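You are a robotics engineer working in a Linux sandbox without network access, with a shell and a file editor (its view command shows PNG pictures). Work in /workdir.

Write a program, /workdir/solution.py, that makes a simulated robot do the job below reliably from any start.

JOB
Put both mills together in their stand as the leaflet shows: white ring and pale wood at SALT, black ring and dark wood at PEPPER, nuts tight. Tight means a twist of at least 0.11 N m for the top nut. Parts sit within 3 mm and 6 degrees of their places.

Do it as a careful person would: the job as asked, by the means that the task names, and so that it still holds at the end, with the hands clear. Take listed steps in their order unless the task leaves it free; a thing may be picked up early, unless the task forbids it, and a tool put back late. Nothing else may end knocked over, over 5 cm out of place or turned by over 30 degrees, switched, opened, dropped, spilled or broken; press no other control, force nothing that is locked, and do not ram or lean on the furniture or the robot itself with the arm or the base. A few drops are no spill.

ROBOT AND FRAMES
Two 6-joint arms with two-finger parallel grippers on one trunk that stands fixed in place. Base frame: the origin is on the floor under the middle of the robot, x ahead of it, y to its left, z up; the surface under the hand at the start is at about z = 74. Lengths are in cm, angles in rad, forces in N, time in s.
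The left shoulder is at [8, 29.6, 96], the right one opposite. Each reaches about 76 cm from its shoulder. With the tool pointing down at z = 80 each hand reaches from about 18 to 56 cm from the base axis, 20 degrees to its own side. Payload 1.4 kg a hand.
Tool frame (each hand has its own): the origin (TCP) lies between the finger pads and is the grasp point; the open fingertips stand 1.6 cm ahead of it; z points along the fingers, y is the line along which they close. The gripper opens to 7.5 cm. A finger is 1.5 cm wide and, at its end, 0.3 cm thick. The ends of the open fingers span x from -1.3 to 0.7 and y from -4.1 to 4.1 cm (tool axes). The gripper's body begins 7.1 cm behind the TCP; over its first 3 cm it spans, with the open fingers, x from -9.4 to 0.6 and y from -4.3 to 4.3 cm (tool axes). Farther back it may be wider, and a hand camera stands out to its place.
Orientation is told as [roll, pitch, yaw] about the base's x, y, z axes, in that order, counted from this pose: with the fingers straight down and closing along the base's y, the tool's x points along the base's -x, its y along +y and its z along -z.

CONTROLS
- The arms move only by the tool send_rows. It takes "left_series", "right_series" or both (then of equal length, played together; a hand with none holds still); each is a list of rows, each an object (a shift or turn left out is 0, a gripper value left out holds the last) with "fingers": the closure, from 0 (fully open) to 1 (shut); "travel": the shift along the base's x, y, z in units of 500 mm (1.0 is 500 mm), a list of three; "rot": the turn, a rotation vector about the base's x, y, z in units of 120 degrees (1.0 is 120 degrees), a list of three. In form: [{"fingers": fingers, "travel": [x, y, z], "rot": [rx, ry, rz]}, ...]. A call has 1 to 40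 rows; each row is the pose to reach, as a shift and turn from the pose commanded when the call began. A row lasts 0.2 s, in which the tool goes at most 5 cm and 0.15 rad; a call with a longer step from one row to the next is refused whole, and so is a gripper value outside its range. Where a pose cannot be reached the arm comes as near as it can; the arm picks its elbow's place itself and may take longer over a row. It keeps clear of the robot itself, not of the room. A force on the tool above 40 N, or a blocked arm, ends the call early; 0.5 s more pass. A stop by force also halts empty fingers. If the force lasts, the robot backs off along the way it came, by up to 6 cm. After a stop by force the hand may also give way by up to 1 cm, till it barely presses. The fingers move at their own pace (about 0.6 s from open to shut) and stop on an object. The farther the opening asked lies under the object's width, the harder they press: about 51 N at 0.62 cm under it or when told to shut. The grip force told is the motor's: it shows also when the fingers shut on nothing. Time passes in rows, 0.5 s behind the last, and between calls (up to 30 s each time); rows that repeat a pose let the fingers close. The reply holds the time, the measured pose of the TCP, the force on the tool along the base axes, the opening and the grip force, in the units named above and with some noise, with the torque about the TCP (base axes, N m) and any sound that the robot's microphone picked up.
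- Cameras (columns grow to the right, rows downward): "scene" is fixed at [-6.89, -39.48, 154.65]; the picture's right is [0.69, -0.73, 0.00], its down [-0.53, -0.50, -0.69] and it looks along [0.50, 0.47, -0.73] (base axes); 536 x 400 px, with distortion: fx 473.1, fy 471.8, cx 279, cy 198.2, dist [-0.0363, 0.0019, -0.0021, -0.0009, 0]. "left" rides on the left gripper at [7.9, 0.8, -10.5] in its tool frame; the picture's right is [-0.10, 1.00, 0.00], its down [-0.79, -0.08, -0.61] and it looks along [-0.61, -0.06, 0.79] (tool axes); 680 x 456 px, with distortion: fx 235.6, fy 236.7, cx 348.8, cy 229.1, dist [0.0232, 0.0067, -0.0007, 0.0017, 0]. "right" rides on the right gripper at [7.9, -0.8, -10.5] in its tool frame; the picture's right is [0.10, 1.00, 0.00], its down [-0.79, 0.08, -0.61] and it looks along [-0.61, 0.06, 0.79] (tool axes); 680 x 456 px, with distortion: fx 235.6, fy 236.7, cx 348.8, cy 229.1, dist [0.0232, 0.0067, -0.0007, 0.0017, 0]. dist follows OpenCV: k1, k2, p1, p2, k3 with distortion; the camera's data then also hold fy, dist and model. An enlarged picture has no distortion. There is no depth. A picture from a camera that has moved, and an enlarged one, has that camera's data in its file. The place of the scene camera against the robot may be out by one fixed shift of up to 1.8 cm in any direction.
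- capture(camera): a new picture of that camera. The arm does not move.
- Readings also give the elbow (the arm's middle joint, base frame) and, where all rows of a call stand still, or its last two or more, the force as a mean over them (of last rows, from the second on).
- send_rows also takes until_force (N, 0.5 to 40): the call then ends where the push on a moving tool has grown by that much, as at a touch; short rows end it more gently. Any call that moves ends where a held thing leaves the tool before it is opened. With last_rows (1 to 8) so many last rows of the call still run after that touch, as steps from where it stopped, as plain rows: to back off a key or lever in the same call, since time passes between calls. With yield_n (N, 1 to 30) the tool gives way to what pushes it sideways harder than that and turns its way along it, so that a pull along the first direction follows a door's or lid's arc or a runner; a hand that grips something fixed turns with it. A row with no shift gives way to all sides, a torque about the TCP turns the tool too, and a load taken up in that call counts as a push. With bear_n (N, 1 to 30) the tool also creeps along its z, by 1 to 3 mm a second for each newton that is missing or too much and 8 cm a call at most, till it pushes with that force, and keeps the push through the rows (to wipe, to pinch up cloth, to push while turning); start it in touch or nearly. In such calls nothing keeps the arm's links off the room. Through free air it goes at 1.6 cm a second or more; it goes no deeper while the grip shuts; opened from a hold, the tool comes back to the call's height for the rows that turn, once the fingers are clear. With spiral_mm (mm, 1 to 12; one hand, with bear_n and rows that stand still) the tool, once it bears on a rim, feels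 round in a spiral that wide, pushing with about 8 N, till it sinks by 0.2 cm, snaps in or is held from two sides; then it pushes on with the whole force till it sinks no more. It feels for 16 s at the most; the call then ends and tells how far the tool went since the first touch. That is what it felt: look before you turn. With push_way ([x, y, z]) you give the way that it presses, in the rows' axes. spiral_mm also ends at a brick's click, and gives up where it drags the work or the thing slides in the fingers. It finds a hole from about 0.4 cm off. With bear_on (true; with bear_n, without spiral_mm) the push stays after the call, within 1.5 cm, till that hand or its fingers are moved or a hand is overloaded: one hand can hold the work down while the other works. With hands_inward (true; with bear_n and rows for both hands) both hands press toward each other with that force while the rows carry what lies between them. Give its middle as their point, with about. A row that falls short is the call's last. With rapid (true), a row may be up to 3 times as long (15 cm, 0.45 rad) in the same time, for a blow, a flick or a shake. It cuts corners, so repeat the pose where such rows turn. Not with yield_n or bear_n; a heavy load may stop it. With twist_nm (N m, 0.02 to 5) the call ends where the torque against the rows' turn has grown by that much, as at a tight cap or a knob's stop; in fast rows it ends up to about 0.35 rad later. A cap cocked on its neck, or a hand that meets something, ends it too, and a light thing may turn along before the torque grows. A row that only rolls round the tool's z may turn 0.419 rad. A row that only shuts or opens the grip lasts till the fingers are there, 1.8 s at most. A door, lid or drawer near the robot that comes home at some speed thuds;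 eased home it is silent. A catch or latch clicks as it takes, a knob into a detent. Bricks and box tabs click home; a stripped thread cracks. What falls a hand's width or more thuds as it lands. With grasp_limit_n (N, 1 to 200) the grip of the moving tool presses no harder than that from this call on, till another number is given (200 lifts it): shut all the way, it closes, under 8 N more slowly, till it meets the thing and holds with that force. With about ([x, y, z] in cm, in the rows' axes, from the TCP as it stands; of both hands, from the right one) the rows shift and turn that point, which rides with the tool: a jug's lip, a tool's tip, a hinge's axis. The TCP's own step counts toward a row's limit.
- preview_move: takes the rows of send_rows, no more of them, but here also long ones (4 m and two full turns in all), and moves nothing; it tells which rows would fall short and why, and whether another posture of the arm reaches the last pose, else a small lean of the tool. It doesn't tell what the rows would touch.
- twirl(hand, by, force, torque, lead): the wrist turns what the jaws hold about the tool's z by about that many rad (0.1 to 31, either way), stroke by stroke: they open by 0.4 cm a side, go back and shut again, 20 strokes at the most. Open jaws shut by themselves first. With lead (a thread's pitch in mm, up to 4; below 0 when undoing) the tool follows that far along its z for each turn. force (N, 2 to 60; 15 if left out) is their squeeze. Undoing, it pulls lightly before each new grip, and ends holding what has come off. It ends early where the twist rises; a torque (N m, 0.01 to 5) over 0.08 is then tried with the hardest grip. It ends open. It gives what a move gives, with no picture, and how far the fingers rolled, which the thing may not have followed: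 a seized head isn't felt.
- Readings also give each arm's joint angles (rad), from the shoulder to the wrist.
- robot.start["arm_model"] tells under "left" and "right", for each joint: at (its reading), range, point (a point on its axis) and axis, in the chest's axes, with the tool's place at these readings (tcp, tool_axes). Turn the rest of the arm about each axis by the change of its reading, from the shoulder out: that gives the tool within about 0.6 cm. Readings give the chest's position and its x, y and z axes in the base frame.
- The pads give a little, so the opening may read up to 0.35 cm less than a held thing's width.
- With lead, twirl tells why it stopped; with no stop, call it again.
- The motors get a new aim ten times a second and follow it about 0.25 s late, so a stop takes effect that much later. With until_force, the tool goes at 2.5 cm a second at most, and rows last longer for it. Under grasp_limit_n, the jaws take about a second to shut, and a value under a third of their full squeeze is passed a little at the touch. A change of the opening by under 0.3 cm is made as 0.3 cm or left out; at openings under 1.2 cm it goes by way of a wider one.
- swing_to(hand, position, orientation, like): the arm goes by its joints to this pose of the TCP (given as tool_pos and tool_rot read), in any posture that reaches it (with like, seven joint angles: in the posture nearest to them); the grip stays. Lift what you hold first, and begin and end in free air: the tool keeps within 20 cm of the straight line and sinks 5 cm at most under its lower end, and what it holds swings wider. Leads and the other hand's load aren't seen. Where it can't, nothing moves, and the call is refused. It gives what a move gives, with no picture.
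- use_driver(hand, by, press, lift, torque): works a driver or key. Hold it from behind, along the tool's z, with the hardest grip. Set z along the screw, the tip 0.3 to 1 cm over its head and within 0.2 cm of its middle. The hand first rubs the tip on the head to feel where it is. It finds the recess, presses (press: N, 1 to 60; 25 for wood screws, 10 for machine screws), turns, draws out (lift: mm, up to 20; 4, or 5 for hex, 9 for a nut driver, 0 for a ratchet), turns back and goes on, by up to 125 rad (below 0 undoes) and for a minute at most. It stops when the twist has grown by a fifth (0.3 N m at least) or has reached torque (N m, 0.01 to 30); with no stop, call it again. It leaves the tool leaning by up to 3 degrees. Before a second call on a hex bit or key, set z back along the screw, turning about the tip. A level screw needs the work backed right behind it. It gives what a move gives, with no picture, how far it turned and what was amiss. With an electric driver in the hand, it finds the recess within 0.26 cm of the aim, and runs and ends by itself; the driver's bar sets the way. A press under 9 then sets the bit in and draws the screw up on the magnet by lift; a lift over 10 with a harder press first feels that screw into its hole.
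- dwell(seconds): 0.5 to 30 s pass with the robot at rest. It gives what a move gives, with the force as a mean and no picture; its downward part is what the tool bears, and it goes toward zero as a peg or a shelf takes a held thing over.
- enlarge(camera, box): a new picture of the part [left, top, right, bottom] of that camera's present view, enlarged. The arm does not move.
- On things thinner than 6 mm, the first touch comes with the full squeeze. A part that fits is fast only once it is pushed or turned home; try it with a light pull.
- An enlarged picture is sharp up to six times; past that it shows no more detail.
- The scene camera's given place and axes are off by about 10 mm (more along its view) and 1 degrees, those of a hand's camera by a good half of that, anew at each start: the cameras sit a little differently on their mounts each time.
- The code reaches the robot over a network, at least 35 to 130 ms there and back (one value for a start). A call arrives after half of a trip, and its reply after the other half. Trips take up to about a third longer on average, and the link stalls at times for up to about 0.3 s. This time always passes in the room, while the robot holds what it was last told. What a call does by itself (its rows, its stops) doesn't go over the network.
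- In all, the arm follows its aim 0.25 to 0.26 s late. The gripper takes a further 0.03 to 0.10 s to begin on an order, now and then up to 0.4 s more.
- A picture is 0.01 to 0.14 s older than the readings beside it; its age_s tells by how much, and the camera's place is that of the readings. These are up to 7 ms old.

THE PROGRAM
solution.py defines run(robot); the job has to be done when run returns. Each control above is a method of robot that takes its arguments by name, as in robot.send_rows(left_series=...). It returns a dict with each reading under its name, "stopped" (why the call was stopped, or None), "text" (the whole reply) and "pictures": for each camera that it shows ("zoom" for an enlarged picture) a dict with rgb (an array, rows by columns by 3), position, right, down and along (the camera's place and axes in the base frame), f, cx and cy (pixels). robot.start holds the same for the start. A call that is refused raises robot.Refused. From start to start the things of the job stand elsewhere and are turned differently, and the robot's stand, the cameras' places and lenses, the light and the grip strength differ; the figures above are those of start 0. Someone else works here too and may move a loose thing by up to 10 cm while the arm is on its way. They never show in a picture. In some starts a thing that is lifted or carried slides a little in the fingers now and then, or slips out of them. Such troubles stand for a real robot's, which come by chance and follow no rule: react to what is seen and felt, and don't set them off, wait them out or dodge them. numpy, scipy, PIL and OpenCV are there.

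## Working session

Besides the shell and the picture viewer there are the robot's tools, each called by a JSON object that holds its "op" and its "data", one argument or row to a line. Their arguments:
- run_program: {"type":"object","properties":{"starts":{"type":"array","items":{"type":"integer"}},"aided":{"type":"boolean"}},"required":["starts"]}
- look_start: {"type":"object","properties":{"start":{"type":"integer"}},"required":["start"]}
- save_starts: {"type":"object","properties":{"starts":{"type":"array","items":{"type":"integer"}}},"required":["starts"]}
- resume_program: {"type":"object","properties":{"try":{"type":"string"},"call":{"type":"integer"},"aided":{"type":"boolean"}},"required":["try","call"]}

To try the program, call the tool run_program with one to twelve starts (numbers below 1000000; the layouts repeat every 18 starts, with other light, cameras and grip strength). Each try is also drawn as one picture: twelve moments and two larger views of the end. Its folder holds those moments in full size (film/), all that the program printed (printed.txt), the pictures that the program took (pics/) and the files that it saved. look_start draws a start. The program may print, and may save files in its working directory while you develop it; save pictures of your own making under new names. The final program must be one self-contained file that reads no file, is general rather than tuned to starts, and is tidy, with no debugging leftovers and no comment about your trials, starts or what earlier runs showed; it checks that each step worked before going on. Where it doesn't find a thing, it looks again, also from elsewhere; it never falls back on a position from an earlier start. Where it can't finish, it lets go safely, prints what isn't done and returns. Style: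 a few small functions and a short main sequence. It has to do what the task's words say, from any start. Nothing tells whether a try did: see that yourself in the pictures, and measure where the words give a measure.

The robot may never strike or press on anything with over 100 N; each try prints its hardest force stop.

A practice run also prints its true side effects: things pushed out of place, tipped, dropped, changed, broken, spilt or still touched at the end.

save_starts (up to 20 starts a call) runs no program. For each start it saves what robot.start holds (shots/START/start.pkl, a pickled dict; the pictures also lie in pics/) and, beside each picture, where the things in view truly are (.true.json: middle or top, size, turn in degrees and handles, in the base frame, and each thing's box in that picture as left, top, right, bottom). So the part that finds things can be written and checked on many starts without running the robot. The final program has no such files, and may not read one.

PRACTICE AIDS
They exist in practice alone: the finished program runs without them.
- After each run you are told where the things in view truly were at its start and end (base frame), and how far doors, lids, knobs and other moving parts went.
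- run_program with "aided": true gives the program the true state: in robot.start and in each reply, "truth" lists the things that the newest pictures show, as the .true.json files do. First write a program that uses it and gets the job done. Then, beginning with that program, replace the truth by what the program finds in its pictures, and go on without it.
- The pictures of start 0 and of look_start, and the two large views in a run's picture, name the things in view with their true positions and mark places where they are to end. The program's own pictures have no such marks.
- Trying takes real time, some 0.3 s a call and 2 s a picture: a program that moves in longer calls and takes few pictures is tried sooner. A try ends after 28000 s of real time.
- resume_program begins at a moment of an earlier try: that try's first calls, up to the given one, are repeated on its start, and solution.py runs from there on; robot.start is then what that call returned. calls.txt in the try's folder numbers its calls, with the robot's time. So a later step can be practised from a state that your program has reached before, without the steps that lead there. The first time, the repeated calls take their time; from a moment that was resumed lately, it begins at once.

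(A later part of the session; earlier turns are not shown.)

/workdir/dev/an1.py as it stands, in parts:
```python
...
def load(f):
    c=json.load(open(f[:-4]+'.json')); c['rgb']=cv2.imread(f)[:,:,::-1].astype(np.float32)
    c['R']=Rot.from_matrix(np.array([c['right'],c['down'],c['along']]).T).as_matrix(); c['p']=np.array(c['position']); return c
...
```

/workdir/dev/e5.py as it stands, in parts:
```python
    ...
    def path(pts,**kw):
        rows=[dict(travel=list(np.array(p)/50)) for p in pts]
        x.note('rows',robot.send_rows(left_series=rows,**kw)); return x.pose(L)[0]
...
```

View /workdir/tmp/a.png

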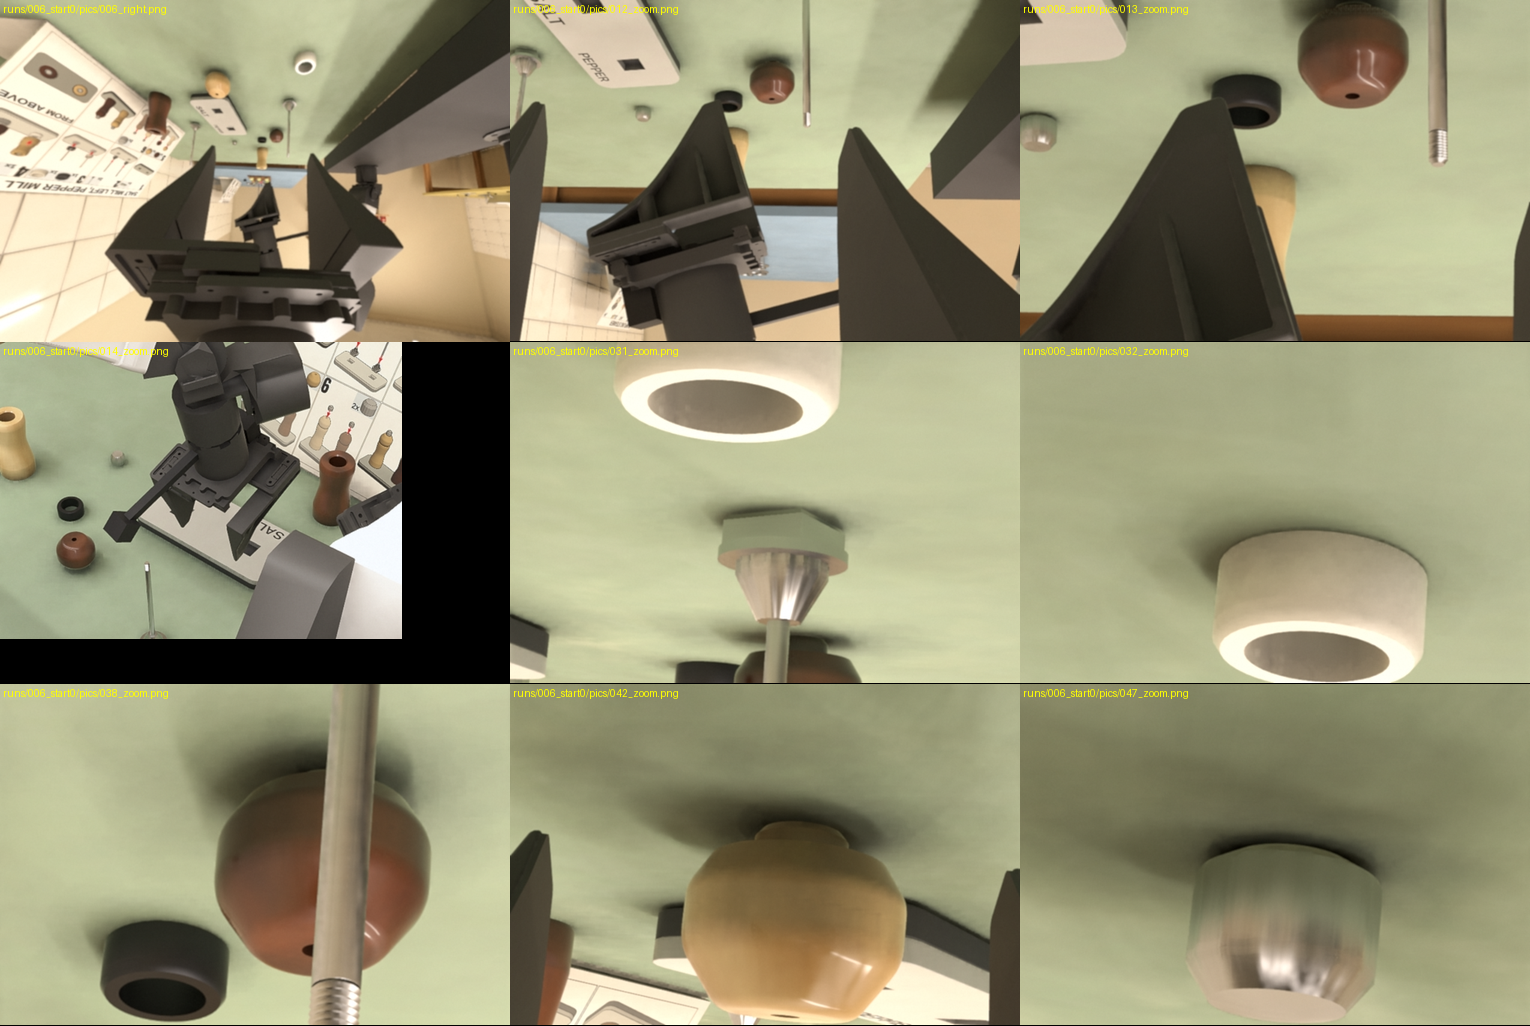

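View /workdir/tmp/b.png

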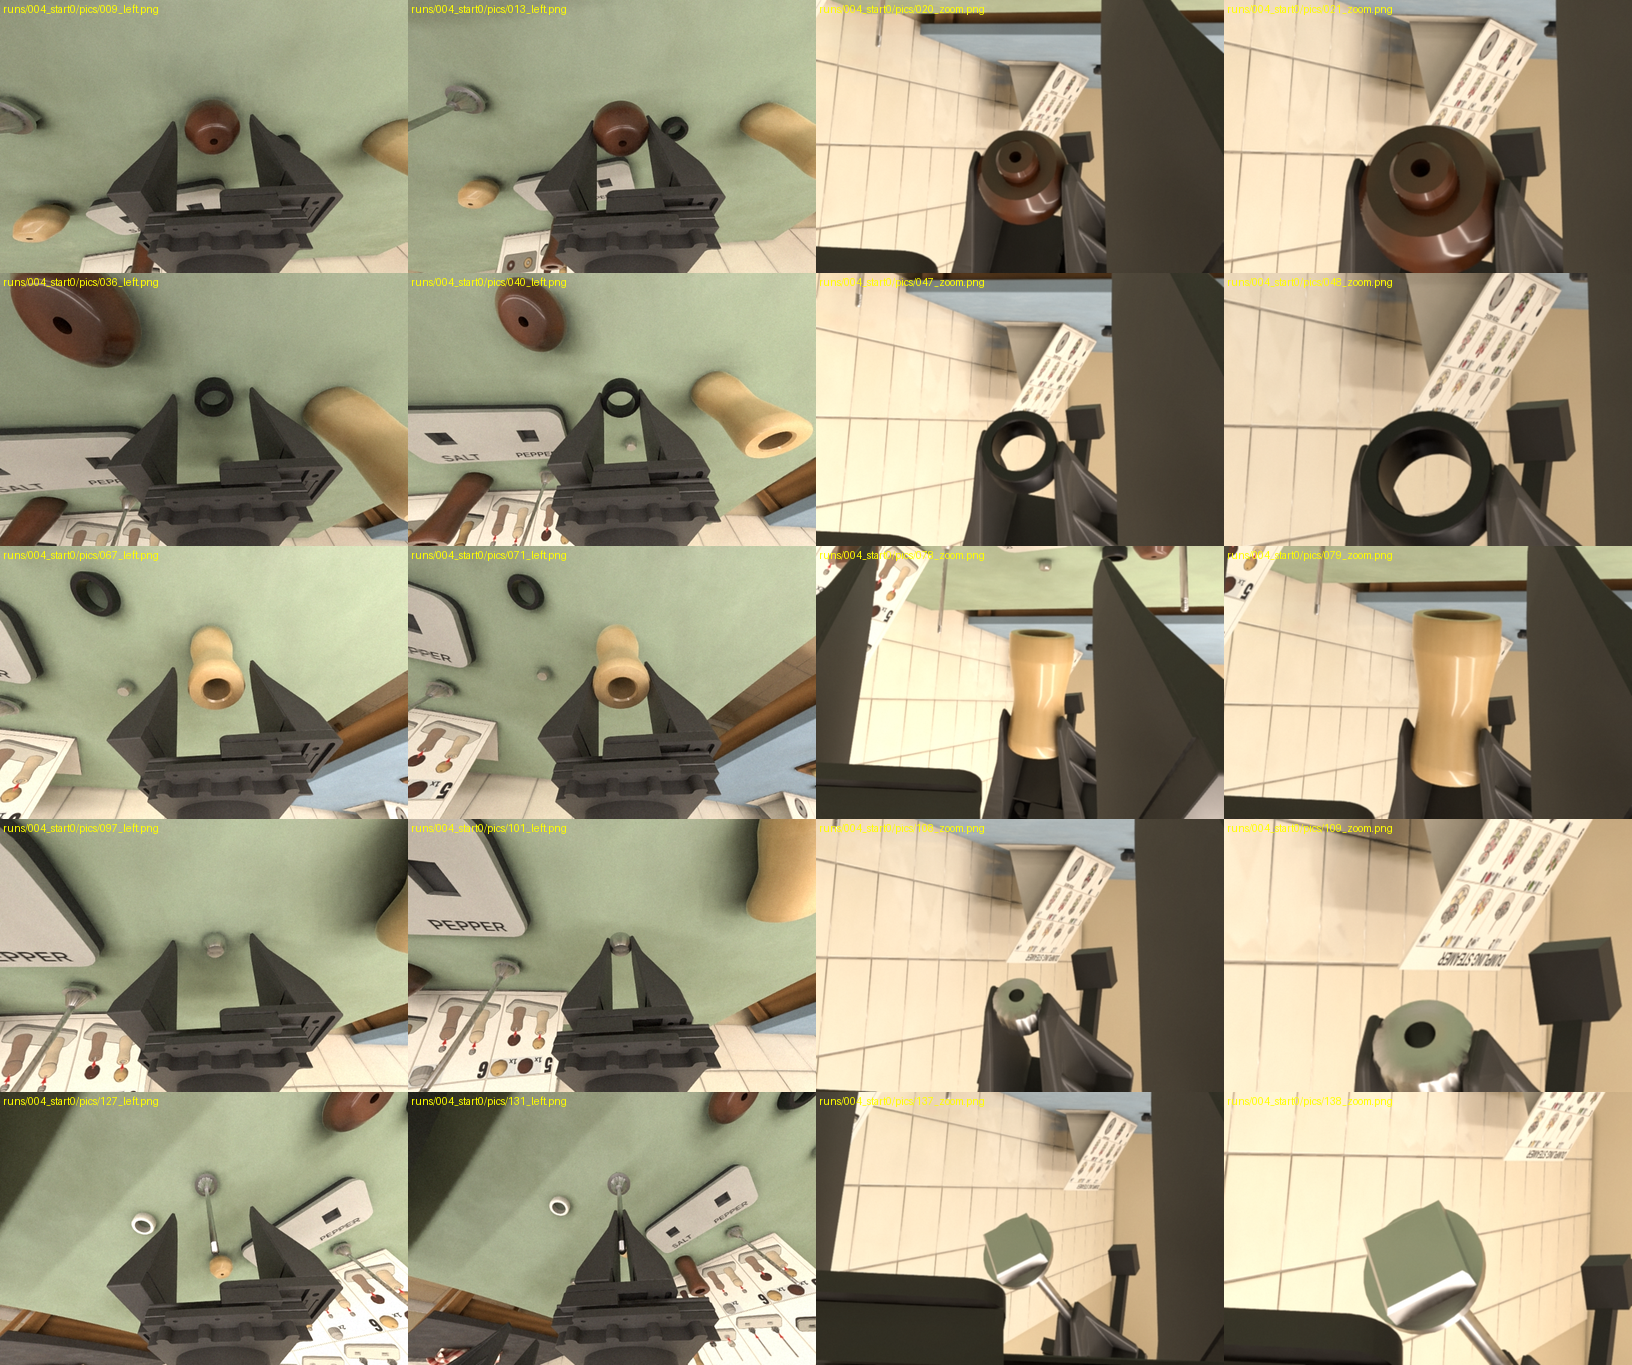

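```bash
cd /workdir && cat dev/an3.py; cat dev/an5.py; cat runs/006_start0/pics/018_zoom.json; echo; python3 - <<'E'
import pickle,numpy as np,json
for s in range(18):
    d=pickle.load(open(f'shots/{s}/start.pkl','rb'))
    t=json.load(open(f'shots/{s}/pics/000_scene.true.json'))['things']
    print(s,d['chest position'] if 'chest position' in d else None,d['arm_model']['left']['joints'][0]['point'] if 'joints' in d['arm_model']['left'] else list(d['arm_model']['left'].keys()),set(x['foot_top_z'][0] for x in t),d['left_tool_pos'],d['right_tool_pos'],np.round(d['pictures']['scene']['position'],1))
print(d.keys()); print(d['arm_model']['left'])
log=pickle.load(open('runs/004_start0/log.pkl','rb'))
for e in log[8:22]:
    print(e['kind'],[ (t['name'],t['centre']) for t in (e.get('truth') or []) if 'head' in t['name']])
E
```

```text
import sys; sys.path.insert(0,'/workdir/dev')
from an2 import *
def tw(a,p,ref): return np.r_[np.cross(a,ref-p),a]
def design(o,S,parts,h):
    ref=o['tp']; cols=[]
    if 'tool' in parts:
        for k in range(3): cols.append(np.r_[o['tR'][:,k],0,0,0])
        for k in range(3): cols.append(tw(o['tR'][:,k],ref,ref)*0.01745)
    if 'stand' in parts:
        cols+= [np.r_[1,0,0,0,0,0],np.r_[0,1,0,0,0,0],tw(np.array([0,0,1.]),S,ref)*0.01745]
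    if 'joint' in parts:
        for a,p in o['ax']: cols.append(tw(a,p,ref)*0.01745)
    if 'base' in parts:
        for a in np.eye(3)[:2]: cols.append(tw(a,AX[h],ref)*0.01745)
        cols.append(np.r_[0,0,1,0,0,0])
    if 'sag' in parts:
        P=[p for a,p in o['ax']]; com=[(P[1]+P[2])/2,(P[2]+P[3])/2,P[5]+(P[5]-P[3])*0.2]; m=[1.2,0.9,1.2]
        for j in (1,2,3,4):
            a,p=o['ax'][j]; t=sum(mm*np.cross(c-p,[0,0,-9.8])@a/100 for c,mm in list(zip(com,m))[min(j-1,2):])
            cols.append(tw(a,p,ref)*0.01745*t)
    if 'lash' in parts:
        for (a,p),s in zip(o['ax'],np.delete(o['dq'],2)): cols.append(tw(a,p,ref)*0.01745*np.clip(s/0.02,-1,1))
    return np.array(cols).T
for s in (0,3,5,8):
  for h in ('left','right'):
    dd=[o for o in data(s,h) if o['fr']>0.95]
    S=np.array([t for t in dd[0]['e']['truth'] if 'stand' in t['name']][0]['centre'])+[0,0,1]
    print('start',s,h,len(dd))
    for parts in (['tool','stand'],['tool','stand','joint'],['tool','stand','joint','sag'],['tool','stand','joint','sag','lash']):
        W=np.array([1,1,1,25,25,25.])
        A=np.vstack([design(o,S,parts,h)*W[:,None] for o in dd]); y=np.concatenate([np.r_[o['dt'],o['w']]*W for o in dd])
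        pr=np.r_[[.5]*3,[3]*3,[.05,.05,.3],[1.]*(A.shape[1]-9)]
        x=np.linalg.lstsq(np.vstack([A/0.05,np.diag(1/pr)]),np.r_[y/0.05,0*pr],rcond=None)[0]
        r=((y-A@x).reshape(-1,6)/W); 
        print('   ',len(parts),'res cm',r[:,:3].std(0).round(3).tolist(),'deg',np.degrees(r[:,3:].std(0)), ('tool',x[:6],'j',x[9:15],'sag',x[15:19],'lash',x[19:]) if len(parts)==5 else '')
import sys; sys.path.insert(0,'/workdir/dev')
from an1 import *
run='/workdir/runs/006_start0'
A=np.array([[0.10,1.0,0],[-0.79,0.08,-0.61],[-0.61,0.06,0.79]]).T
d=pickle.load(open('/workdir/shots/0/start.pkl','rb'))
for h in('left','right'):
    ms=[]
    for s in range(18):
        d=pickle.load(open(f'/workdir/shots/{s}/start.pkl','rb')); c=d['pictures'][h]
        R=Rot.from_euler('xyz',d[h+'_tool_rot']).as_matrix()@DOWN
        ms.append(np.r_[R.T@(c['position']-d[h+'_tool_pos']),(R.T@np.array([c['right'],c['down'],c['along']]).T).T.ravel(),c['f'],c['fy'],c['cx'],c['cy'],c['dist']])
    print(h,np.mean(ms,0).round(4).tolist(),np.std(ms,0).max())
m=np.mean(ms,0); C=m[:3]; A=m[3:12].reshape(3,3).T
rows={}
for n,w in (('018',3.75),('020',2.645),('022',1.5)):
    c=load(f'{run}/pics/{n}_zoom.png'); g=cv2.GaussianBlur(c['rgb'].mean(2),(0,0),0.7)
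    for k,ang in enumerate(np.radians(np.arange(32.6,52,0.01))):
        if not (k%100==0 or (k<200 and k%20==0)): continue
        e=np.array([-np.sin(ang),0,np.cos(ang)]); t=np.linspace(-.45,.45,3000)
        q=(e[None]+t[:,None]*[0,1,0])@A; u=c['cx']+c['f']*q[:,0]/q[:,2]; v=c['cy']+c['f']*q[:,1]/q[:,2]
        I=map_coordinates(g,[v,u],order=1,cval=0); dark=I<115
        for sg in(-1,1):
            t0=(sg*(w+0.15)-C[1])/14; i=np.argmin(abs(t-t0)); 
            near=np.nonzero(dark)[0]
            if not len(near): continue
            i=near[np.argmin(abs(near-i))]
            if abs(t[i]-t0)>0.03: continue
            a=i;b=i
            while a>0 and dark[a-1]:a-=1
            while b<2999 and dark[b+1]:b+=1
            inner,outer=(t[a],t[b]) if sg>0 else (t[b],t[a])
            rows.setdefault(k,{'i':[],'o':[]}); rows[k]['i'].append((sg,w,inner))
            if I[min(b+3,2999) if sg>0 else a-3]>0: rows[k]['o'].append((sg,w,outer))
for k in sorted(rows):
    ang=np.radians(32.6+k*.01); s=f'{np.degrees(ang):.1f}'
    for key in 'io':
        r=np.array(rows[k][key])
        if len(r)<4: continue
        # C_y + L*t = sg*(w+off)+y0
        X=np.c_[r[:,2],-r[:,0],np.ones(len(r))]; sol,*_=np.linalg.lstsq(X,r[:,0]*r[:,1],rcond=None)
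        s+=f'  {key}: x={C[0]-sol[0]*np.sin(ang):.2f} z={C[2]+sol[0]*np.cos(ang):.2f} off={sol[1]:.2f} cy={sol[2]:.2f} res={abs(X@sol-r[:,0]*r[:,1]).max():.3f}'
    print(s)
{"position": [35.54, -32.38, 106.21], "right": [-0.9814, 0.1806, -0.0656], "down": [-0.024, 0.2238, 0.9743], "along": [0.1906, 0.9578, -0.2152], "f": 855.6, "cx": 339.7, "cy": 249.4, "age_s": 0.112}
0 [0.0, 0.0, 96.0] ['at', 'range', 'point', 'axis', 'slides', 'tcp', 'tool_axes'] {74.0} [31.04, 24.22, 96.19] [29.12, -41.34, 99.2] [ -6.9 -39.5 154.6]
1 [-0.01, 0.02, 96.0] ['at', 'range', 'point', 'axis', 'slides', 'tcp', 'tool_axes'] {74.0} [25.76, 47.18, 100.6] [30.4, -13.45, 100.51] [ 17.8  96.2 172.8]
2 [0.0, -0.01, 96.0] ['at', 'range', 'point', 'axis', 'slides', 'tcp', 'tool_axes'] {74.0} [26.19, 46.63, 96.06] [31.77, -10.46, 96.27] [ 32.8  63.8 164.6]
3 [0.01, -0.01, 96.02] ['at', 'range', 'point', 'axis', 'slides', 'tcp', 'tool_axes'] {74.0} [22.91, 50.01, 98.12] [26.91, -3.91, 96.31] [ 47.9  81.4 146.4]
4 [-0.0, 0.01, 96.01] ['at', 'range', 'point', 'axis', 'slides', 'tcp', 'tool_axes'] {74.0} [25.24, 47.72, 99.41] [31.21, -11.35, 96.12] [ 15.3  92.2 183.6]
5 [0.02, -0.01, 96.0] ['at', 'range', 'point', 'axis', 'slides', 'tcp', 'tool_axes'] {74.0} [34.02, 20.06, 96.27] [27.32, -44.74, 96.05] [ 29.5 -50.7 164.7]
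6 [0.0, -0.01, 95.99] ['at', 'range', 'point', 'axis', 'slides', 'tcp', 'tool_axes'] {74.0} [34.59, 19.19, 96.28] [26.44, -46.28, 96.03] [ 21.3 -60.6 156.2]
7 [-0.0, 0.01, 96.0] ['at', 'range', 'point', 'axis', 'slides', 'tcp', 'tool_axes'] {74.0} [25.74, 47.03, 95.96] [31.69, -10.33, 96.14] [ 27.6  61.4 158.8]
8 [-0.0, 0.0, 96.01] ['at', 'range', 'point', 'axis', 'slides', 'tcp', 'tool_axes'] {74.0} [23.51, 49.53, 96.18] [28.63, -42.88, 99.19] [ 29.   -5.7 186.3]
9 [-0.0, -0.0, 96.0] ['at', 'range', 'point', 'axis', 'slides', 'tcp', 'tool_axes'] {74.0} [33.92, 27.83, 96.1] [29.51, -41.11, 95.98] [ -1.9 140.6 181.2]
10 [-0.01, -0.0, 95.99] ['at', 'range', 'point', 'axis', 'slides', 'tcp', 'tool_axes'] {74.0} [25.23, 30.33, 98.62] [30.86, -37.69, 96.02] [ 12.3 -47.4 161.4]
11 [-0.01, -0.01, 96.0] ['at', 'range', 'point', 'axis', 'slides', 'tcp', 'tool_axes'] {74.0} [34.22, 20.06, 96.2] [28.1, -43.35, 95.99] [  6.8 -45.8 169.6]
12 [-0.02, -0.01, 95.98] ['at', 'range', 'point', 'axis', 'slides', 'tcp', 'tool_axes'] {74.0} [31.96, 8.46, 96.32] [24.74, -48.46, 96.1] [ 18.5 -59.6 162.5]
13 [-0.0, 0.01, 95.99] ['at', 'range', 'point', 'axis', 'slides', 'tcp', 'tool_axes'] {73.1, 74.0} [27.01, -3.04, 96.44] [33.32, -37.66, 96.22] [ 75.7  38.2 140.8]
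14 [0.0, 0.02, 96.0] ['at', 'range', 'point', 'axis', 'slides', 'tcp', 'tool_axes'] {74.0} [25.89, 46.82, 96.03] [30.03, -14.57, 96.26] [ 25.2 -38.4 158. ]
15 [0.0, 0.01, 96.0] ['at', 'range', 'point', 'axis', 'slides', 'tcp', 'tool_axes'] {74.0} [26.25, 46.41, 96.09] [26.33, -46.29, 96.05] [ 16.1  62.  161.5]
16 [-0.0, -0.0, 96.0] ['at', 'range', 'point', 'axis', 'slides', 'tcp', 'tool_axes'] {74.0} [30.53, 13.18, 98.7] [25.23, -47.55, 98.6] [-21.6  54.6 188.5]
17 [0.0, 0.0, 95.99] ['at', 'range', 'point', 'axis', 'slides', 'tcp', 'tool_axes'] {74.0} [28.82, 42.34, 96.05] [31.93, -23.2, 96.24] [ 24.5  23.2 173.9]
dict_keys(['stopped', 'text', 'clock', 'left_tool_pos', 'left_tool_rot', 'left_ft_force', 'left_ft_torque', 'left_width', 'left_gripper_force', 'left_joint angles', 'left_elbow', 'right_tool_pos', 'right_tool_rot', 'right_ft_force', 'right_ft_torque', 'right_width', 'right_gripper_force', 'right_joint angles', 'right_elbow', 'chest position', 'chest axes', 'pictures', 'arm_model'])
{'at': [-0.42167, 0.10315, 0.0, 1.79542, 1.24128, 1.57917, -0.42062], 'range': [[-2.58309, 3.01942], [-1.53589, 2.05949], [0.0, 0.0], [0.03491, 3.05433], [-1.53589, 1.53589], [0.03491, 3.10669], [-2.05949, 2.05949]], 'point': [[6.0, 30.0, -4.09], [7.83, 30.82, 0.0], [7.83, 30.82, 0.0], [10.31, 31.93, 26.26], [33.23, 42.21, 24.06], [36.85, 43.84, 16.66], [33.24, 42.25, 13.13]], 'axis': [[0.0, 0.0, -1.0], [-0.4093, 0.9124, 0.0], [0.0, 0.0, 0.0], [-0.4093, 0.9124, 0.0], [-0.4093, 0.9124, 0.0], [0.9124, 0.4093, 0.0019], [0.0016, -0.0084, 1.0]], 'slides': [False, False, False, False, False, False, False], 'tcp': [28.82, 42.36, 0.03], 'tool_axes': [[-1.0, -0.001, 0.0016], [-0.001, 1.0, 0.0084], [-0.0016, 0.0084, -1.0]]}
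rows [('mill head', [50.2, 0.6, 76.2]), ('mill head', [37.2, 27.6, 76.2])]
rows [('mill head', [50.2, 0.6, 76.2]), ('mill head', [36.9, 27.6, 81.5])]
cap [('mill head', [50.2, 0.6, 76.2]), ('mill head', [36.9, 27.6, 81.5])]
rows [('mill head', [50.2, 0.6, 76.2]), ('mill head', [37.8, 27.7, 99.8])]
rows [('mill head', [50.2, 0.6, 76.2]), ('mill head', [45.4, 8.1, 100.4])]
rows [('mill head', [50.2, 0.6, 76.2]), ('mill head', [45.8, 8.0, 99.3])]
rows [('mill head', [50.2, 0.6, 76.2]), ('mill head', [45.9, 7.1, 99.5])]
rows [('mill head', [50.2, 0.6, 76.2]), ('mill head', [45.6, 7.5, 98.8])]
zoom [('mill head', [50.2, 0.6, 76.2]), ('mill head', [45.5, 7.5, 98.8])]
zoom [('mill head', [50.2, 0.6, 76.2]), ('mill head', [45.5, 7.5, 98.8])]
rows [('mill head', [50.2, 0.6, 76.2]), ('mill head', [45.9, 8.1, 99.6])]
rows [('mill head', [50.2, 0.6, 76.2]), ('mill head', [37.5, 27.1, 101.6])]
rows [('mill head', [50.2, 0.6, 76.2]), ('mill head', [37.6, 27.8, 80.9])]
rows [('mill head', [50.2, 0.6, 76.2]), ('mill head', [37.1, 27.8, 80.3])]
```

```bash
cd /workdir && python3 dev/an3.py 2>&1 | grep -E "^start|^    [345]" | cut -c1-330; python3 dev/an5.py | cut -c1-250; cat dev/an2.py | head -30; cat dev/e4.py | head -40
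```

```text
start 0 left 11
    3 res cm [0.036, 0.065, 0.039] deg [0.16 0.05 0.13] 
    4 res cm [0.036, 0.063, 0.019] deg [0.16 0.04 0.13] 
    5 res cm [0.024, 0.029, 0.016] deg [0.15 0.05 0.06] ('tool', array([-0.22, -0.52, -0.36, -0.52, -0.15, -2.94]), 'j', array([ 0.78, -0.24,  0.17, -0.08,  2.7 ,  0.51]), 'sag', array([ 0.02, -0.07,  0.3 ,  0.5 ]), 'lash', array([-0.12, -0.02, -0.03, -0.01, -0.02, -0.  ]))
start 0 right 11
    3 res cm [0.106, 0.168, 0.159] deg [0.19 0.17 0.08] 
    4 res cm [0.108, 0.158, 0.134] deg [0.17 0.18 0.08] 
    5 res cm [0.081, 0.1, 0.133] deg [0.2  0.19 0.14] ('tool', array([-0.35, -0.26,  0.06, -0.22, -0.02, -2.69]), 'j', array([ 0.21,  1.62, -2.84,  2.9 ,  2.6 , -0.41]), 'sag', array([-0.  ,  0.4 ,  0.68,  0.79]), 'lash', array([-0.2 , -0.05, -0.03, -0.14, -0.08,  0.12]))
start 3 left 22
    3 res cm [0.045, 0.08, 0.048] deg [0.15 0.12 0.14] 
    4 res cm [0.039, 0.074, 0.035] deg [0.15 0.09 0.15] 
    5 res cm [0.033, 0.051, 0.033] deg [0.13 0.07 0.08] ('tool', array([-0.34, -0.1 , -0.09, -0.13, -0.25, -1.41]), 'j', array([ 0.1 , -0.58,  0.31, -0.66,  0.02,  0.07]), 'sag', array([ 0.04, -0.02,  0.34, -0.52]), 'lash', array([-0.11, -0.01, -0.  , -0.02, -0.08, -0.07]))
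start 3 right 7
    3 res cm [0.018, 0.067, 0.103] deg [0.14 0.05 0.07] 
    4 res cm [0.026, 0.054, 0.08] deg [0.13 0.07 0.07] 
    5 res cm [0.02, 0.017, 0.061] deg [0.08 0.06 0.05] ('tool', array([ 0.43, -0.56, -0.02,  0.  , -0.4 , -2.81]), 'j', array([ 0.42, -1.19, -1.17, -0.94,  0.34, -0.46]), 'sag', array([ 0.09,  0.31,  0.16, -0.11]), 'lash', array([-0.03, -0.09, -0.04, -0.16, -0.09,  0.01]))
start 5 left 19
    3 res cm [0.077, 0.151, 0.127] deg [0.26 0.18 0.15] 
    4 res cm [0.069, 0.152, 0.102] deg [0.24 0.18 0.14] 
    5 res cm [0.067, 0.141, 0.084] deg [0.23 0.18 0.1 ] ('tool', array([ 0.1 ,  0.13, -0.16, -0.12, -0.02,  2.88]), 'j', array([-0.27, -0.26, -3.67,  0.93,  0.38, -0.47]), 'sag', array([ 0.02,  0.9 , -0.51,  0.77]), 'lash', array([-0.11, -0.07, -0.16, -0.13, -0.04, -0.  ]))
start 5 right 10
    3 res cm [0.075, 0.18, 0.151] deg [0.35 0.08 0.11] 
    4 res cm [0.069, 0.167, 0.123] deg [0.26 0.17 0.11] 
    5 res cm [0.06, 0.156, 0.115] deg [0.25 0.17 0.08] ('tool', array([-0.07,  0.3 ,  0.38, -0.53,  0.2 ,  6.22]), 'j', array([ 0.29, -0.73, -1.42,  1.4 ,  1.01,  0.76]), 'sag', array([0.13, 0.22, 1.16, 0.62]), 'lash', array([-0.12,  0.06,  0.04,  0.01, -0.06, -0.06]))
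start 8 left 15
    3 res cm [0.183, 0.154, 0.061] deg [0.14 0.26 0.17] 
    4 res cm [0.174, 0.159, 0.055] deg [0.14 0.28 0.18] 
    5 res cm [0.139, 0.114, 0.058] deg [0.14 0.26 0.19] ('tool', array([ 0.04,  0.18,  0.03, -0.38, -0.25,  1.36]), 'j', array([-0.79,  0.84, -1.22,  1.9 , -1.42,  0.02]), 'sag', array([-0.05,  0.17,  0.08, -0.53]), 'lash', array([-0.26, -0.05, -0.03, -0.01, -0.05, -0.11]))
start 8 right 11
    3 res cm [0.066, 0.092, 0.149] deg [0.09 0.1  0.16] 
    4 res cm [0.076, 0.095, 0.079] deg [0.12 0.15 0.16] 
    5 res cm [0.086, 0.085, 0.064] deg [0.11 0.11 0.09] ('tool', array([ 0.25,  0.1 ,  0.23, -0.42, -0.26, -3.11]), 'j', array([ 1.17, -2.14,  1.5 , -3.18,  0.59, -0.21]), 'sag', array([ 0.12, -0.1 ,  0.36,  2.08]), 'lash', array([-0.1 ,  0.  , -0.07, -0.11, -0.05, -0.02]))
left [7.9731, 0.7557, -10.4104, -0.0973, 0.9952, 0.0004, -0.7871, -0.0767, -0.6121, -0.6091, -0.0599, 0.7908, 235.6, 236.7, 348.8, 229.1, 0.0232, 0.0067, -0.0007, 0.0017, 0.0] 0.10082210314121277
right [7.8929, -0.7975, -10.5841, 0.0978, 0.9952, 0.0, -0.7869, 0.0774, -0.6123, -0.6093, 0.0599, 0.7907, 235.6, 236.7, 348.8, 229.1, 0.0232, 0.0067, -0.0007, 0.0017, 0.0] 0.04730669347984675
32.6  i: x=0.16 z=1.50 off=0.02 cy=-0.83 res=0.002  o: x=0.84 z=0.45 off=0.46 cy=-0.85 res=0.009
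32.8  i: x=0.10 z=1.51 off=0.02 cy=-0.83 res=0.003  o: x=0.84 z=0.37 off=0.48 cy=-0.85 res=0.009
33.0  i: x=0.05 z=1.50 off=0.02 cy=-0.83 res=0.003  o: x=0.83 z=0.29 off=0.49 cy=-0.85 res=0.010
33.2  i: x=-0.02 z=1.52 off=0.02 cy=-0.84 res=0.003  o: x=0.83 z=0.20 off=0.51 cy=-0.85 res=0.011
33.4  i: x=-0.08 z=1.51 off=0.02 cy=-0.84 res=0.002  o: x=0.84 z=0.11 off=0.52 cy=-0.85 res=0.009
33.6  i: x=-0.13 z=1.49 off=0.02 cy=-0.84 res=0.003  o: x=0.84 z=0.04 off=0.53 cy=-0.85 res=0.010
33.8  i: x=-0.19 z=1.49 off=0.02 cy=-0.84 res=0.004  o: x=0.84 z=-0.04 off=0.55 cy=-0.85 res=0.009
34.0  i: x=-0.24 z=1.47 off=0.02 cy=-0.84 res=0.003  o: x=0.84 z=-0.12 off=0.56 cy=-0.85 res=0.011
34.2  i: x=-0.30 z=1.47 off=0.02 cy=-0.84 res=0.003  o: x=0.83 z=-0.20 off=0.58 cy=-0.85 res=0.010
34.4  i: x=-0.33 z=1.43 off=0.02 cy=-0.84 res=0.003  o: x=0.84 z=-0.28 off=0.59 cy=-0.85 res=0.009
34.6  i: x=-0.36 z=1.38 off=0.02 cy=-0.84 res=0.004  o: x=0.83 z=-0.35 off=0.61 cy=-0.85 res=0.009
35.6  i: x=-0.53 z=1.18 off=0.02 cy=-0.84 res=0.003  o: x=0.84 z=-0.73 off=0.67 cy=-0.85 res=0.011
36.6  i: x=-0.72 z=1.01 off=0.02 cy=-0.84 res=0.005  o: x=0.88 z=-1.14 off=0.75 cy=-0.89 res=0.187
37.6  i: x=-0.92 z=0.86 off=-0.61 cy=-0.21 res=1.132  o: x=-0.34 z=0.11 off=1.62 cy=-1.21 res=0.831
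38.6  i: x=6.14 z=-8.39 off=-2.91 cy=-0.19 res=0.741  o: x=2.17 z=-3.41 off=0.47 cy=-0.44 res=0.528
39.6  i: x=-1.52 z=0.79 off=-1.16 cy=-2.12 res=1.146  o: x=1.21 z=-2.51 off=1.09 cy=-0.41 res=0.595
40.6  i: x=-1.39 z=0.25 off=0.00 cy=-0.86 res=0.009  o: x=1.81 z=-3.49 off=0.67 cy=-0.50 res=0.714
41.6  i: x=-1.55 z=0.05 off=0.02 cy=-0.85 res=0.003  o: x=1.39 z=-3.26 off=0.92 cy=-0.52 res=0.789
42.6  i: x=-1.13 z=-0.78 off=-0.18 cy=-0.76 res=0.099  o: x=0.82 z=-2.89 off=1.25 cy=-0.53 res=0.831
43.6  i: x=-1.89 z=-0.31 off=0.04 cy=-0.86 res=0.004  o: x=2.00 z=-4.39 off=0.79 cy=-0.24 res=0.935
44.6  i: x=-1.14 z=-1.43 off=-0.26 cy=-0.83 res=0.120  o: x=1.64 z=-4.24 off=0.98 cy=-0.26 res=0.980
45.6  i: x=-1.80 z=-1.09 off=-0.08 cy=-0.80 res=0.060  o: x=1.33 z=-4.16 off=1.14 cy=-0.27 res=1.031
46.6  i: x=-1.47 z=-1.73 off=-0.23 cy=-0.75 res=0.092  o: x=1.13 z=-4.19 off=1.24 cy=-0.28 res=1.084
47.6  i: x=-1.47 z=-2.04 off=-0.27 cy=-0.70 res=0.149  o: x=0.86 z=-4.16 off=1.37 cy=-0.28 res=1.132
48.6  i: x=-1.24 z=-2.54 off=-0.37 cy=-0.65 res=0.191  o: x=0.14 z=-3.75 off=1.74 cy=-0.28 res=1.132
49.6  i: x=-1.02 z=-3.00 off=-0.47 cy=-0.61 res=0.221  o: x=-0.71 z=-3.27 off=2.17 cy=-0.28 res=1.132
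50.6  i: x=-3.08 z=-1.57 off=-0.92 cy=0.18 res=1.129
51.6  i: x=5.31 z=-8.54 off=-3.02 cy=0.27 res=0.707
import sys; sys.path.insert(0,'/workdir/dev')
from an1 import *
M=pickle.load(open('/workdir/shots/0/start.pkl','rb'))['arm_model']
def fk(h,q):
    m=M[h]; T=np.eye(4)
    for j in range(7):
        a=np.array(m['axis'][j])
        if not a.any(): continue
        a=a/np.linalg.norm(a); R=Rot.from_rotvec(a*(q[j]-m['at'][j])).as_matrix(); p=np.array(m['point'][j])+[0,0,96]
        A=np.eye(4);A[:3,:3]=R;A[:3,3]=p-R@p; T=T@A
        yield T,T[:3,:3]@a,T[:3,:3]@p+T[:3,3]
def data(s,h):
    out=[]
    for o in pickle.load(open(f'/workdir/runs/005_start{s}/fit.pkl','rb')):
        e=o['e']
        if e['cam']!=h or o['fr']<0.9: continue
        o['q']=np.array(e[h+'_joint angles']); o['tp']=np.array(e[h+'_tool_pos']); o['tR']=Rot.from_euler('xyz',e[h+'_tool_rot']).as_matrix()@DOWN
        o['ax']=[(a,p) for T,a,p in fk(h,o['q'])]
        o['dq']=o['q']-np.array(o['prev2'][h+'_joint angles']) if o['prev2'] else 0*o['q']
        o['w']=rv(o['R']@o['R0'].T); o['d']=o['p']-o['p0']
        o['dt']=o['d']+np.cross(o['w'],o['tp']-o['p0'])
        out.append(o)
    return out
if __name__=='__main__':
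  for s in (0,3):
    for h in('left','right'):
        print(s,h)
        for o in data(s,h)[:14]:
            H=rz(head(h,o['ax'][3][1]))
            print('  q',np.delete(o['q'],2),'dq',np.sign(np.delete(o['dq'],2)).astype(int),'tcp err(arm frame)',o['dt']@H,'rot',np.degrees(o['w']@H),round(o['fr'],2))
def run(robot):
    x=X(robot); t0=time.time()
    L,Rr='left','right'
    # gripper seen from side
    x.go(L,[38,14,97],att(D(0),D(15)),n=2)
    x.go(Rr,[38,-20,99],att(D(80),D(45)),n=2); x.show(L); x.show(Rr)
    x.cap(Rr)
    x.go(Rr,[38,-20,103],att(D(75),D(40)),n=2)
    x.go(L,[40,6,92],att(D(0),D(15)),n=2); x.show(L); x.show(Rr)
    x.cap(Rr); x.zoom_at(Rr,[38,6,96],24); x.zoom_at(Rr,[40,6,93],10)
    x.zoom_at('scene',[38,6,100],30)
    x.go(L,[38,30,99],att(D(0),D(15)),n=1)
    for f in (0,0.3,0.6,1.0):
        x.grip(Rr,f); x.show(Rr,'f'); x.zoom(Rr,[255,160,443,286])
    x.grip(Rr,0)
    x.go(Rr,[30,-20,96],att(D(60),D(35)))
    # spindle
    x.go(Rr,[30,-10,81.5],att(D(70),D(45)),n=2)
    x.zoom_at(Rr,[34.2,9.6,76.5],9); x.zoom_at(Rr,[32.5,-3.5,74.8],6)
    x.go(Rr,[30,-14,92],att(D(70),D(40)),n=2)
    x.go(Rr,[34,4,94],att(D(70),D(40)),n=2)
    x.zoom_at(Rr,[34.2,9.6,88.5],4)
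    x.go(Rr,[44,-16,94],att(D(50),D(40)),n=1)
    # head
    x.go(Rr,[46.5,-5,79],att(D(55),D(48)),n=2)
    x.zoom_at(Rr,[50.2,0.6,76.2],8)
    x.go(Rr,[44,-16,90],att(D(50),D(40)),n=1)
    x.go(Rr,[49,-24,78.5],att(D(20),D(48)),n=2)
    x.zoom_at(Rr,[52.1,-22,74.9],4)
    x.go(Rr,[44,-26,94],att(D(20),D(40)),n=1)
    # barrel
    x.go(L,[36,40,98],att(D(30),D(30)))
    x.go(L,[36,43,81],att(D(45),D(45)),n=2)
    x.zoom_at(L,[43.7,49.2,78.9],14)
    x.go(L,[36,40,98],att(D(30),D(30)))
    x.save(); print('real',time.time()-t0)
```

```bash
mkdir -p /workdir/src && cd /workdir && cat > src/10_geom.py <<'E'
import cv2
import numpy as np
from scipy.optimize import least_squares
from scipy.spatial.transform import Rotation

# Lengths are in cm and angles in rad. A pose is a 4 x 4 matrix; most helpers also take stacks of them.

TABLE = 74.0
UP = np.array([0.0, 0.0, 1.0])
rad = np.radians
inv = np.linalg.inv
norm = np.linalg.norm


def shift(x=0.0, y=0.0, z=0.0):
    xyz = np.stack(np.broadcast_arrays(x, y, z), -1)
    T = np.tile(np.eye(4), xyz.shape[:-1] + (1, 1))
    T[..., :3, 3] = xyz
    return T


def spin(axis, angle):
    """A turn about the x (0), y (1) or z (2) axis."""
    i, j = (axis + 1) % 3, (axis + 2) % 3
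    T = np.tile(np.eye(4), np.shape(angle) + (1, 1))
    T[..., i, i] = T[..., j, j] = np.cos(angle)
    T[..., j, i] = np.sin(angle)
    T[..., i, j] = -np.sin(angle)
    return T


def from_twist(v):
    """The pose of a shift v[:3] and a rotation vector v[3:]."""
    v = np.asarray(v, float)
    T = shift(v[..., 0], v[..., 1], v[..., 2])
    T[..., :3, :3] = Rotation.from_rotvec(v[..., 3:].reshape(-1, 3)).as_matrix().reshape(v.shape[:-1] + (3, 3))
    return T


def to_twist(T):
    turn = Rotation.from_matrix(T[..., :3, :3].reshape(-1, 3, 3)).as_rotvec()
    return np.concatenate([T[..., :3, 3], turn.reshape(T.shape[:-2] + (3,))], -1)


def carry(T, points):
    """Points given in the frame T, in T's parent frame."""
    return points @ np.swapaxes(T[..., :3, :3], -1, -2) + T[..., None, :3, 3]


def unit(v):
    return v / (norm(v, axis=-1, keepdims=True) + 1e-12)


def wrap(angle, period=2 * np.pi):
    return (angle + period / 2) % period - period / 2


FINGERS_DOWN = spin(1, np.pi)


def hand_pose(position, heading, tilt):
    """The tool with level jaws, its fingers raised by tilt from straight down towards heading."""
    return shift(*np.moveaxis(np.asarray(position, float), -1, 0)) @ spin(2, heading) @ spin(1, -tilt) @ FINGERS_DOWN


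# ---------------------------------------------------------------- kinematics

SHOULDERS = {"left": np.array([6.0, 30.0, 96.0]), "right": np.array([6.0, -30.0, 96.0])}
UPPER_ARM, FOREARM, WRIST, ELBOW_BEND = 26.40, 25.22, 7.39, 0.2402
FLANGE_TO_TOOL = FINGERS_DOWN @ shift(4.39, 0, 16.64)
JOINT_AXES = (2, 1, 1, 1, 0, 2)
LINKS = (shift(), shift(2), shift(z=UPPER_ARM) @ spin(1, -ELBOW_BEND),
         shift(z=FOREARM) @ spin(1, ELBOW_BEND - np.pi), shift(z=-WRIST), shift())
JOINT_LOW = np.array([-2.5, -1.536, 0.035, -1.536, -1.536, -2.059])
JOINT_HIGH = np.array([2.5, 2.059, 3.054, 1.536, 1.536, 2.059])


def joint_frames(side, q, links=LINKS):
    """The frames of the six joints and, last, of the tool."""
    frames = [shift(*SHOULDERS[side])]
    for j, axis in enumerate(JOINT_AXES):
        frames.append(frames[-1] @ links[j] @ spin(axis, q[..., j]))
    return frames[1:] + [frames[-1] @ FLANGE_TO_TOOL]


def joint_angles(side, T):
    """Joint angles for tool poses, and how much of the arm's stretch is left (negative: out of reach)."""
    flange = T @ inv(FLANGE_TO_TOOL)
    x, y, z = np.moveaxis(flange[..., :3, 3] - SHOULDERS[side], -1, 0)
    heading = np.arctan2(y, x)
    M = spin(2, -heading) @ flange
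    pitch = np.arctan2(M[..., 0, 2], M[..., 2, 2])
    sway = np.arcsin(np.clip(-M[..., 1, 2], -1, 1))
    roll = np.arctan2(M[..., 1, 0], M[..., 1, 1])
    out, up = np.hypot(x, y) - 2 + WRIST * np.sin(pitch), z + WRIST * np.cos(pitch)
    span = np.hypot(out, up)
    elbow = np.arccos(np.clip((span ** 2 - UPPER_ARM ** 2 - FOREARM ** 2) / (2 * UPPER_ARM * FOREARM), -1, 1))
    lift = np.arctan2(out, up) - np.arctan2(FOREARM * np.sin(elbow), UPPER_ARM + FOREARM * np.cos(elbow))
    wrist = np.pi + pitch - lift - elbow - ELBOW_BEND
    return np.stack([heading, lift, elbow + ELBOW_BEND, wrist, sway, roll], -1), UPPER_ARM + FOREARM - span
E
cat > dev/t_cal.py <<'E'
import sys,pickle; sys.path.insert(0,'/workdir/dev')
exec(open('/workdir/src/10_geom.py').read())
np.set_printoptions(precision=2, suppress=True, linewidth=200)
def rp(e,h):
    T=shift(*e[h+'_tool_pos']); T[:3,:3]=Rotation.from_euler('xyz',e[h+'_tool_rot']).as_matrix(); return T@FINGERS_DOWN
def mk(R,p):
    T=shift(*p); T[:3,:3]=R; return T
for s in (0,3,5,8):
  log=pickle.load(open(f'/workdir/runs/005_start{s}/log.pkl','rb'))
  for h in('left','right'):
    dd=[o for o in pickle.load(open(f'/workdir/runs/005_start{s}/fit.pkl','rb')) if o['e']['cam']==h and o['fr']>0.95]
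    Tr=np.array([rp(o['e'],h) for o in dd]); C0=np.array([mk(o['R0'],o['p0']) for o in dd]); C=np.array([mk(o['R'],o['p']) for o in dd])
    q,_=joint_angles(h,Tr)
    assert abs(joint_frames(h,q)[-1]-Tr).max()<1e-6
    S=np.array([t for t in dd[0]['e']['truth'] if 'stand' in t['name']][0]['centre'])+[0,0,1]; S=shift(*S)
    # play state
    play={}; st=np.zeros(6); last=None
    for e in log:
        qq,_=joint_angles(h,rp(e,h))
        if last is not None: st=np.clip(st+(qq-last)/0.003,-1,1)
        last=qq; play[e['clock']]=st
    P=np.array([play[o['e']['clock']] for o in dd])
    F=joint_frames(h,q); com=(F[5]@shift(0,0,-8))[:,:3,3]
    lev=np.stack([np.cross(F[j][:,:3,JOINT_AXES[j]],com-F[j][:,:3,3])[:,2] for j in range(6)],-1)/[50,50,30,10,10,10]
    print('start',s,h,len(dd))
    for name,ps,pg,pp in (('base',1e-5,1e-5,1e-5),('sag',.01,1e-5,1e-5),('sag+play',.01,1e-5,.002),('all',.01,1,.002),('len',.01,2,.002),('ang',.01,3,.002)):
        g={1e-5:[1e-5]*6,1:[.1]*3+[.004]*3,2:[.1]*3+[1e-5]*3,3:[1e-5]*3+[.004]*3}[pg]
        sd=np.r_[[.04]*6,[.5]*3,[.01]*3,.03,.03,.005,[ps]*6,[pp]*6,g*6]
        def res(z):
            x=z*sd
            L=np.array(LINKS)@from_twist(x[27:].reshape(6,6))
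            T=joint_frames(h,q+x[:6]+x[15:21]*lev+x[21:27]*P,L)[-1]@shift(7.9,0,-10.5)@from_twist(x[6:12])@shift(-7.9,0,10.5)
            Cm=T@inv(Tr)@C0
            Cs=S@from_twist([x[12],x[13],0,0,0,x[14]])@inv(S)@C
            return to_twist(inv(Tr)@(Cs@inv(Cm))@Tr)
        W=np.array([.04]*3+[.0012]*3)
        r=least_squares(lambda z:np.r_[(res(z)/W).ravel(),z],np.zeros(len(sd)))
        x=r.x*sd; e=res(r.x)
        print(f'   {name:9s} cost {r.cost:6.1f} mm',e[:,:3].std(0)*10,'deg',np.degrees(e[:,3:].std(0)), *(('j',np.degrees(x[:6]),'sag',np.degrees(x[16:20]),'play',np.degrees(x[21:27])) if name=='sag+play' else ()))
E
python3 dev/t_cal.py
```

```text
start 0 left 11
   base      cost   81.9 mm [0.29 0.66 0.46] deg [0.17 0.09 0.09]
   sag       cost   77.2 mm [0.27 0.64 0.31] deg [0.17 0.09 0.09]
   sag+play  cost   42.9 mm [0.23 0.25 0.19] deg [0.13 0.09 0.05] j [-0.75 -0.24  0.25 -0.05  2.75  3.36] sag [-0.2   0.31 -0.19 -0.22] play [-0.13 -0.01 -0.03 -0.01 -0.03 -0.  ]
   all       cost   16.7 mm [0.13 0.15 0.13] deg [0.05 0.03 0.02]
   len       cost   39.5 mm [0.15 0.23 0.13] deg [0.13 0.09 0.06]
   ang       cost   21.0 mm [0.23 0.22 0.18] deg [0.05 0.04 0.02]
start 0 right 11
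   base      cost  490.5 mm [1.43 2.27 1.36] deg [0.13 0.23 0.06]
   sag       cost  427.4 mm [1.15 2.17 1.18] deg [0.1  0.22 0.11]
   sag+play  cost  316.9 mm [0.88 1.43 1.23] deg [0.13 0.21 0.16] j [ 0.25  1.28 -3.79  3.26 -2.72  2.82] sag [-0.49 -2.56 -0.24 -0.57] play [-0.17 -0.07 -0.   -0.1  -0.14  0.09]
   all       cost   77.0 mm [0.28 0.63 0.32] deg [0.06 0.05 0.08]
   len       cost  156.8 mm [0.62 0.63 0.95] deg [0.1  0.14 0.11]
   ang       cost  195.0 mm [0.44 1.28 0.74] deg [0.11 0.12 0.13]
start 3 left 22
   base      cost  215.2 mm [0.41 0.8  0.53] deg [0.19 0.06 0.13]
   sag       cost  180.0 mm [0.42 0.74 0.33] deg [0.17 0.07 0.14]
   sag+play  cost  116.6 mm [0.35 0.52 0.31] deg [0.14 0.06 0.11] j [-0.11 -0.76  0.67 -0.72  0.05  1.38] sag [-0.52  0.38 -0.35  0.38] play [-0.11 -0.01 -0.01 -0.05 -0.07 -0.06]
   all       cost   68.8 mm [0.29 0.5  0.23] deg [0.09 0.05 0.07]
   len       cost  110.4 mm [0.33 0.5  0.3 ] deg [0.13 0.05 0.11]
   ang       cost   71.8 mm [0.29 0.51 0.24] deg [0.09 0.05 0.07]
start 3 right 7
   base      cost   54.0 mm [0.63 0.64 0.81] deg [0.11 0.11 0.04]
   sag       cost   42.6 mm [0.43 0.57 0.72] deg [0.11 0.08 0.06]
   sag+play  cost   22.3 mm [0.27 0.27 0.51] deg [0.07 0.05 0.05] j [ 0.44 -0.34 -0.21 -1.2  -0.34  3.17] sag [ 0.29 -0.67 -0.25  0.12] play [-0.03  0.09 -0.04 -0.14 -0.1   0.02]
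   all       cost    8.5 mm [0.1  0.14 0.2 ] deg [0.03 0.02 0.01]
   len       cost   14.1 mm [0.15 0.22 0.32] deg [0.06 0.03 0.04]
   ang       cost   10.8 mm [0.11 0.15 0.21] deg [0.04 0.03 0.02]
start 5 left 19
   base      cost  574.2 mm [1.13 1.38 1.41] deg [0.25 0.12 0.19]
   sag       cost  515.4 mm [1.09 1.39 1.17] deg [0.25 0.09 0.19]
   sag+play  cost  430.7 mm [0.97 1.27 1.02] deg [0.22 0.09 0.18] j [ 0.28 -0.17 -2.49  1.02  0.5  -3.25] sag [-0.14 -2.85  0.69 -0.75] play [-0.13 -0.06 -0.16 -0.16 -0.03  0.  ]
   all       cost  238.7 mm [0.51 0.99 0.89] deg [0.17 0.08 0.08]
   len       cost  308.4 mm [0.66 1.04 0.96] deg [0.19 0.1  0.16]
   ang       cost  309.6 mm [0.52 1.26 0.99] deg [0.19 0.06 0.1 ]
start 5 right 10
   base      cost  346.1 mm [1.27 1.54 1.42] deg [0.3  0.17 0.15]
   sag       cost  270.3 mm [0.95 1.59 1.18] deg [0.23 0.18 0.12]
   sag+play  cost  231.3 mm [1.09 1.3  1.11] deg [0.21 0.17 0.09] j [ 0.24 -1.03 -1.33  1.9  -0.92 -6.43] sag [-1.63 -0.74 -0.88 -1.22] play [-0.13  0.02  0.01  0.03 -0.04 -0.  ]
   all       cost  126.5 mm [0.86 0.75 0.54] deg [0.13 0.13 0.04]
   len       cost  182.4 mm [0.87 0.85 0.7 ] deg [0.21 0.17 0.08]
   ang       cost  151.6 mm [1.04 0.97 0.76] deg [0.13 0.13 0.06]
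start 8 left 15
   base      cost  630.8 mm [0.77 2.46 0.71] deg [0.26 0.17 0.16]
   sag       cost  582.4 mm [0.72 2.45 0.64] deg [0.25 0.17 0.15]
   sag+play  cost  411.8 mm [0.71 1.82 0.53] deg [0.25 0.17 0.14] j [ 0.8   1.25 -1.65  2.12 -1.43 -1.24] sag [ 0.73 -0.99  0.16  0.15] play [-0.25 -0.03  0.   -0.01 -0.06 -0.09]
   all       cost  278.7 mm [0.58 1.41 0.31] deg [0.23 0.14 0.07]
   len       cost  309.9 mm [0.64 1.44 0.43] deg [0.24 0.16 0.11]
   ang       cost  368.8 mm [0.73 1.69 0.41] deg [0.24 0.15 0.12]
start 8 right 11
   base      cost  318.9 mm [1.34 1.22 1.48] deg [0.11 0.09 0.14]
   sag       cost  226.9 mm [1.05 1.07 0.88] deg [0.14 0.13 0.14]
   sag+play  cost  175.7 mm [1.01 0.97 0.73] deg [0.1  0.11 0.05] j [ 1.15 -2.64  3.16 -3.91 -0.5   3.17] sag [-1.37  1.19 -0.47 -1.24] play [-0.12 -0.01 -0.16 -0.16 -0.06 -0.02]
   all       cost   56.8 mm [0.32 0.51 0.28] deg [0.05 0.03 0.03]
   len       cost   60.2 mm [0.35 0.52 0.27] deg [0.06 0.04 0.03]
   ang       cost  163.5 mm [0.98 0.91 0.67] deg [0.08 0.11 0.05]
```

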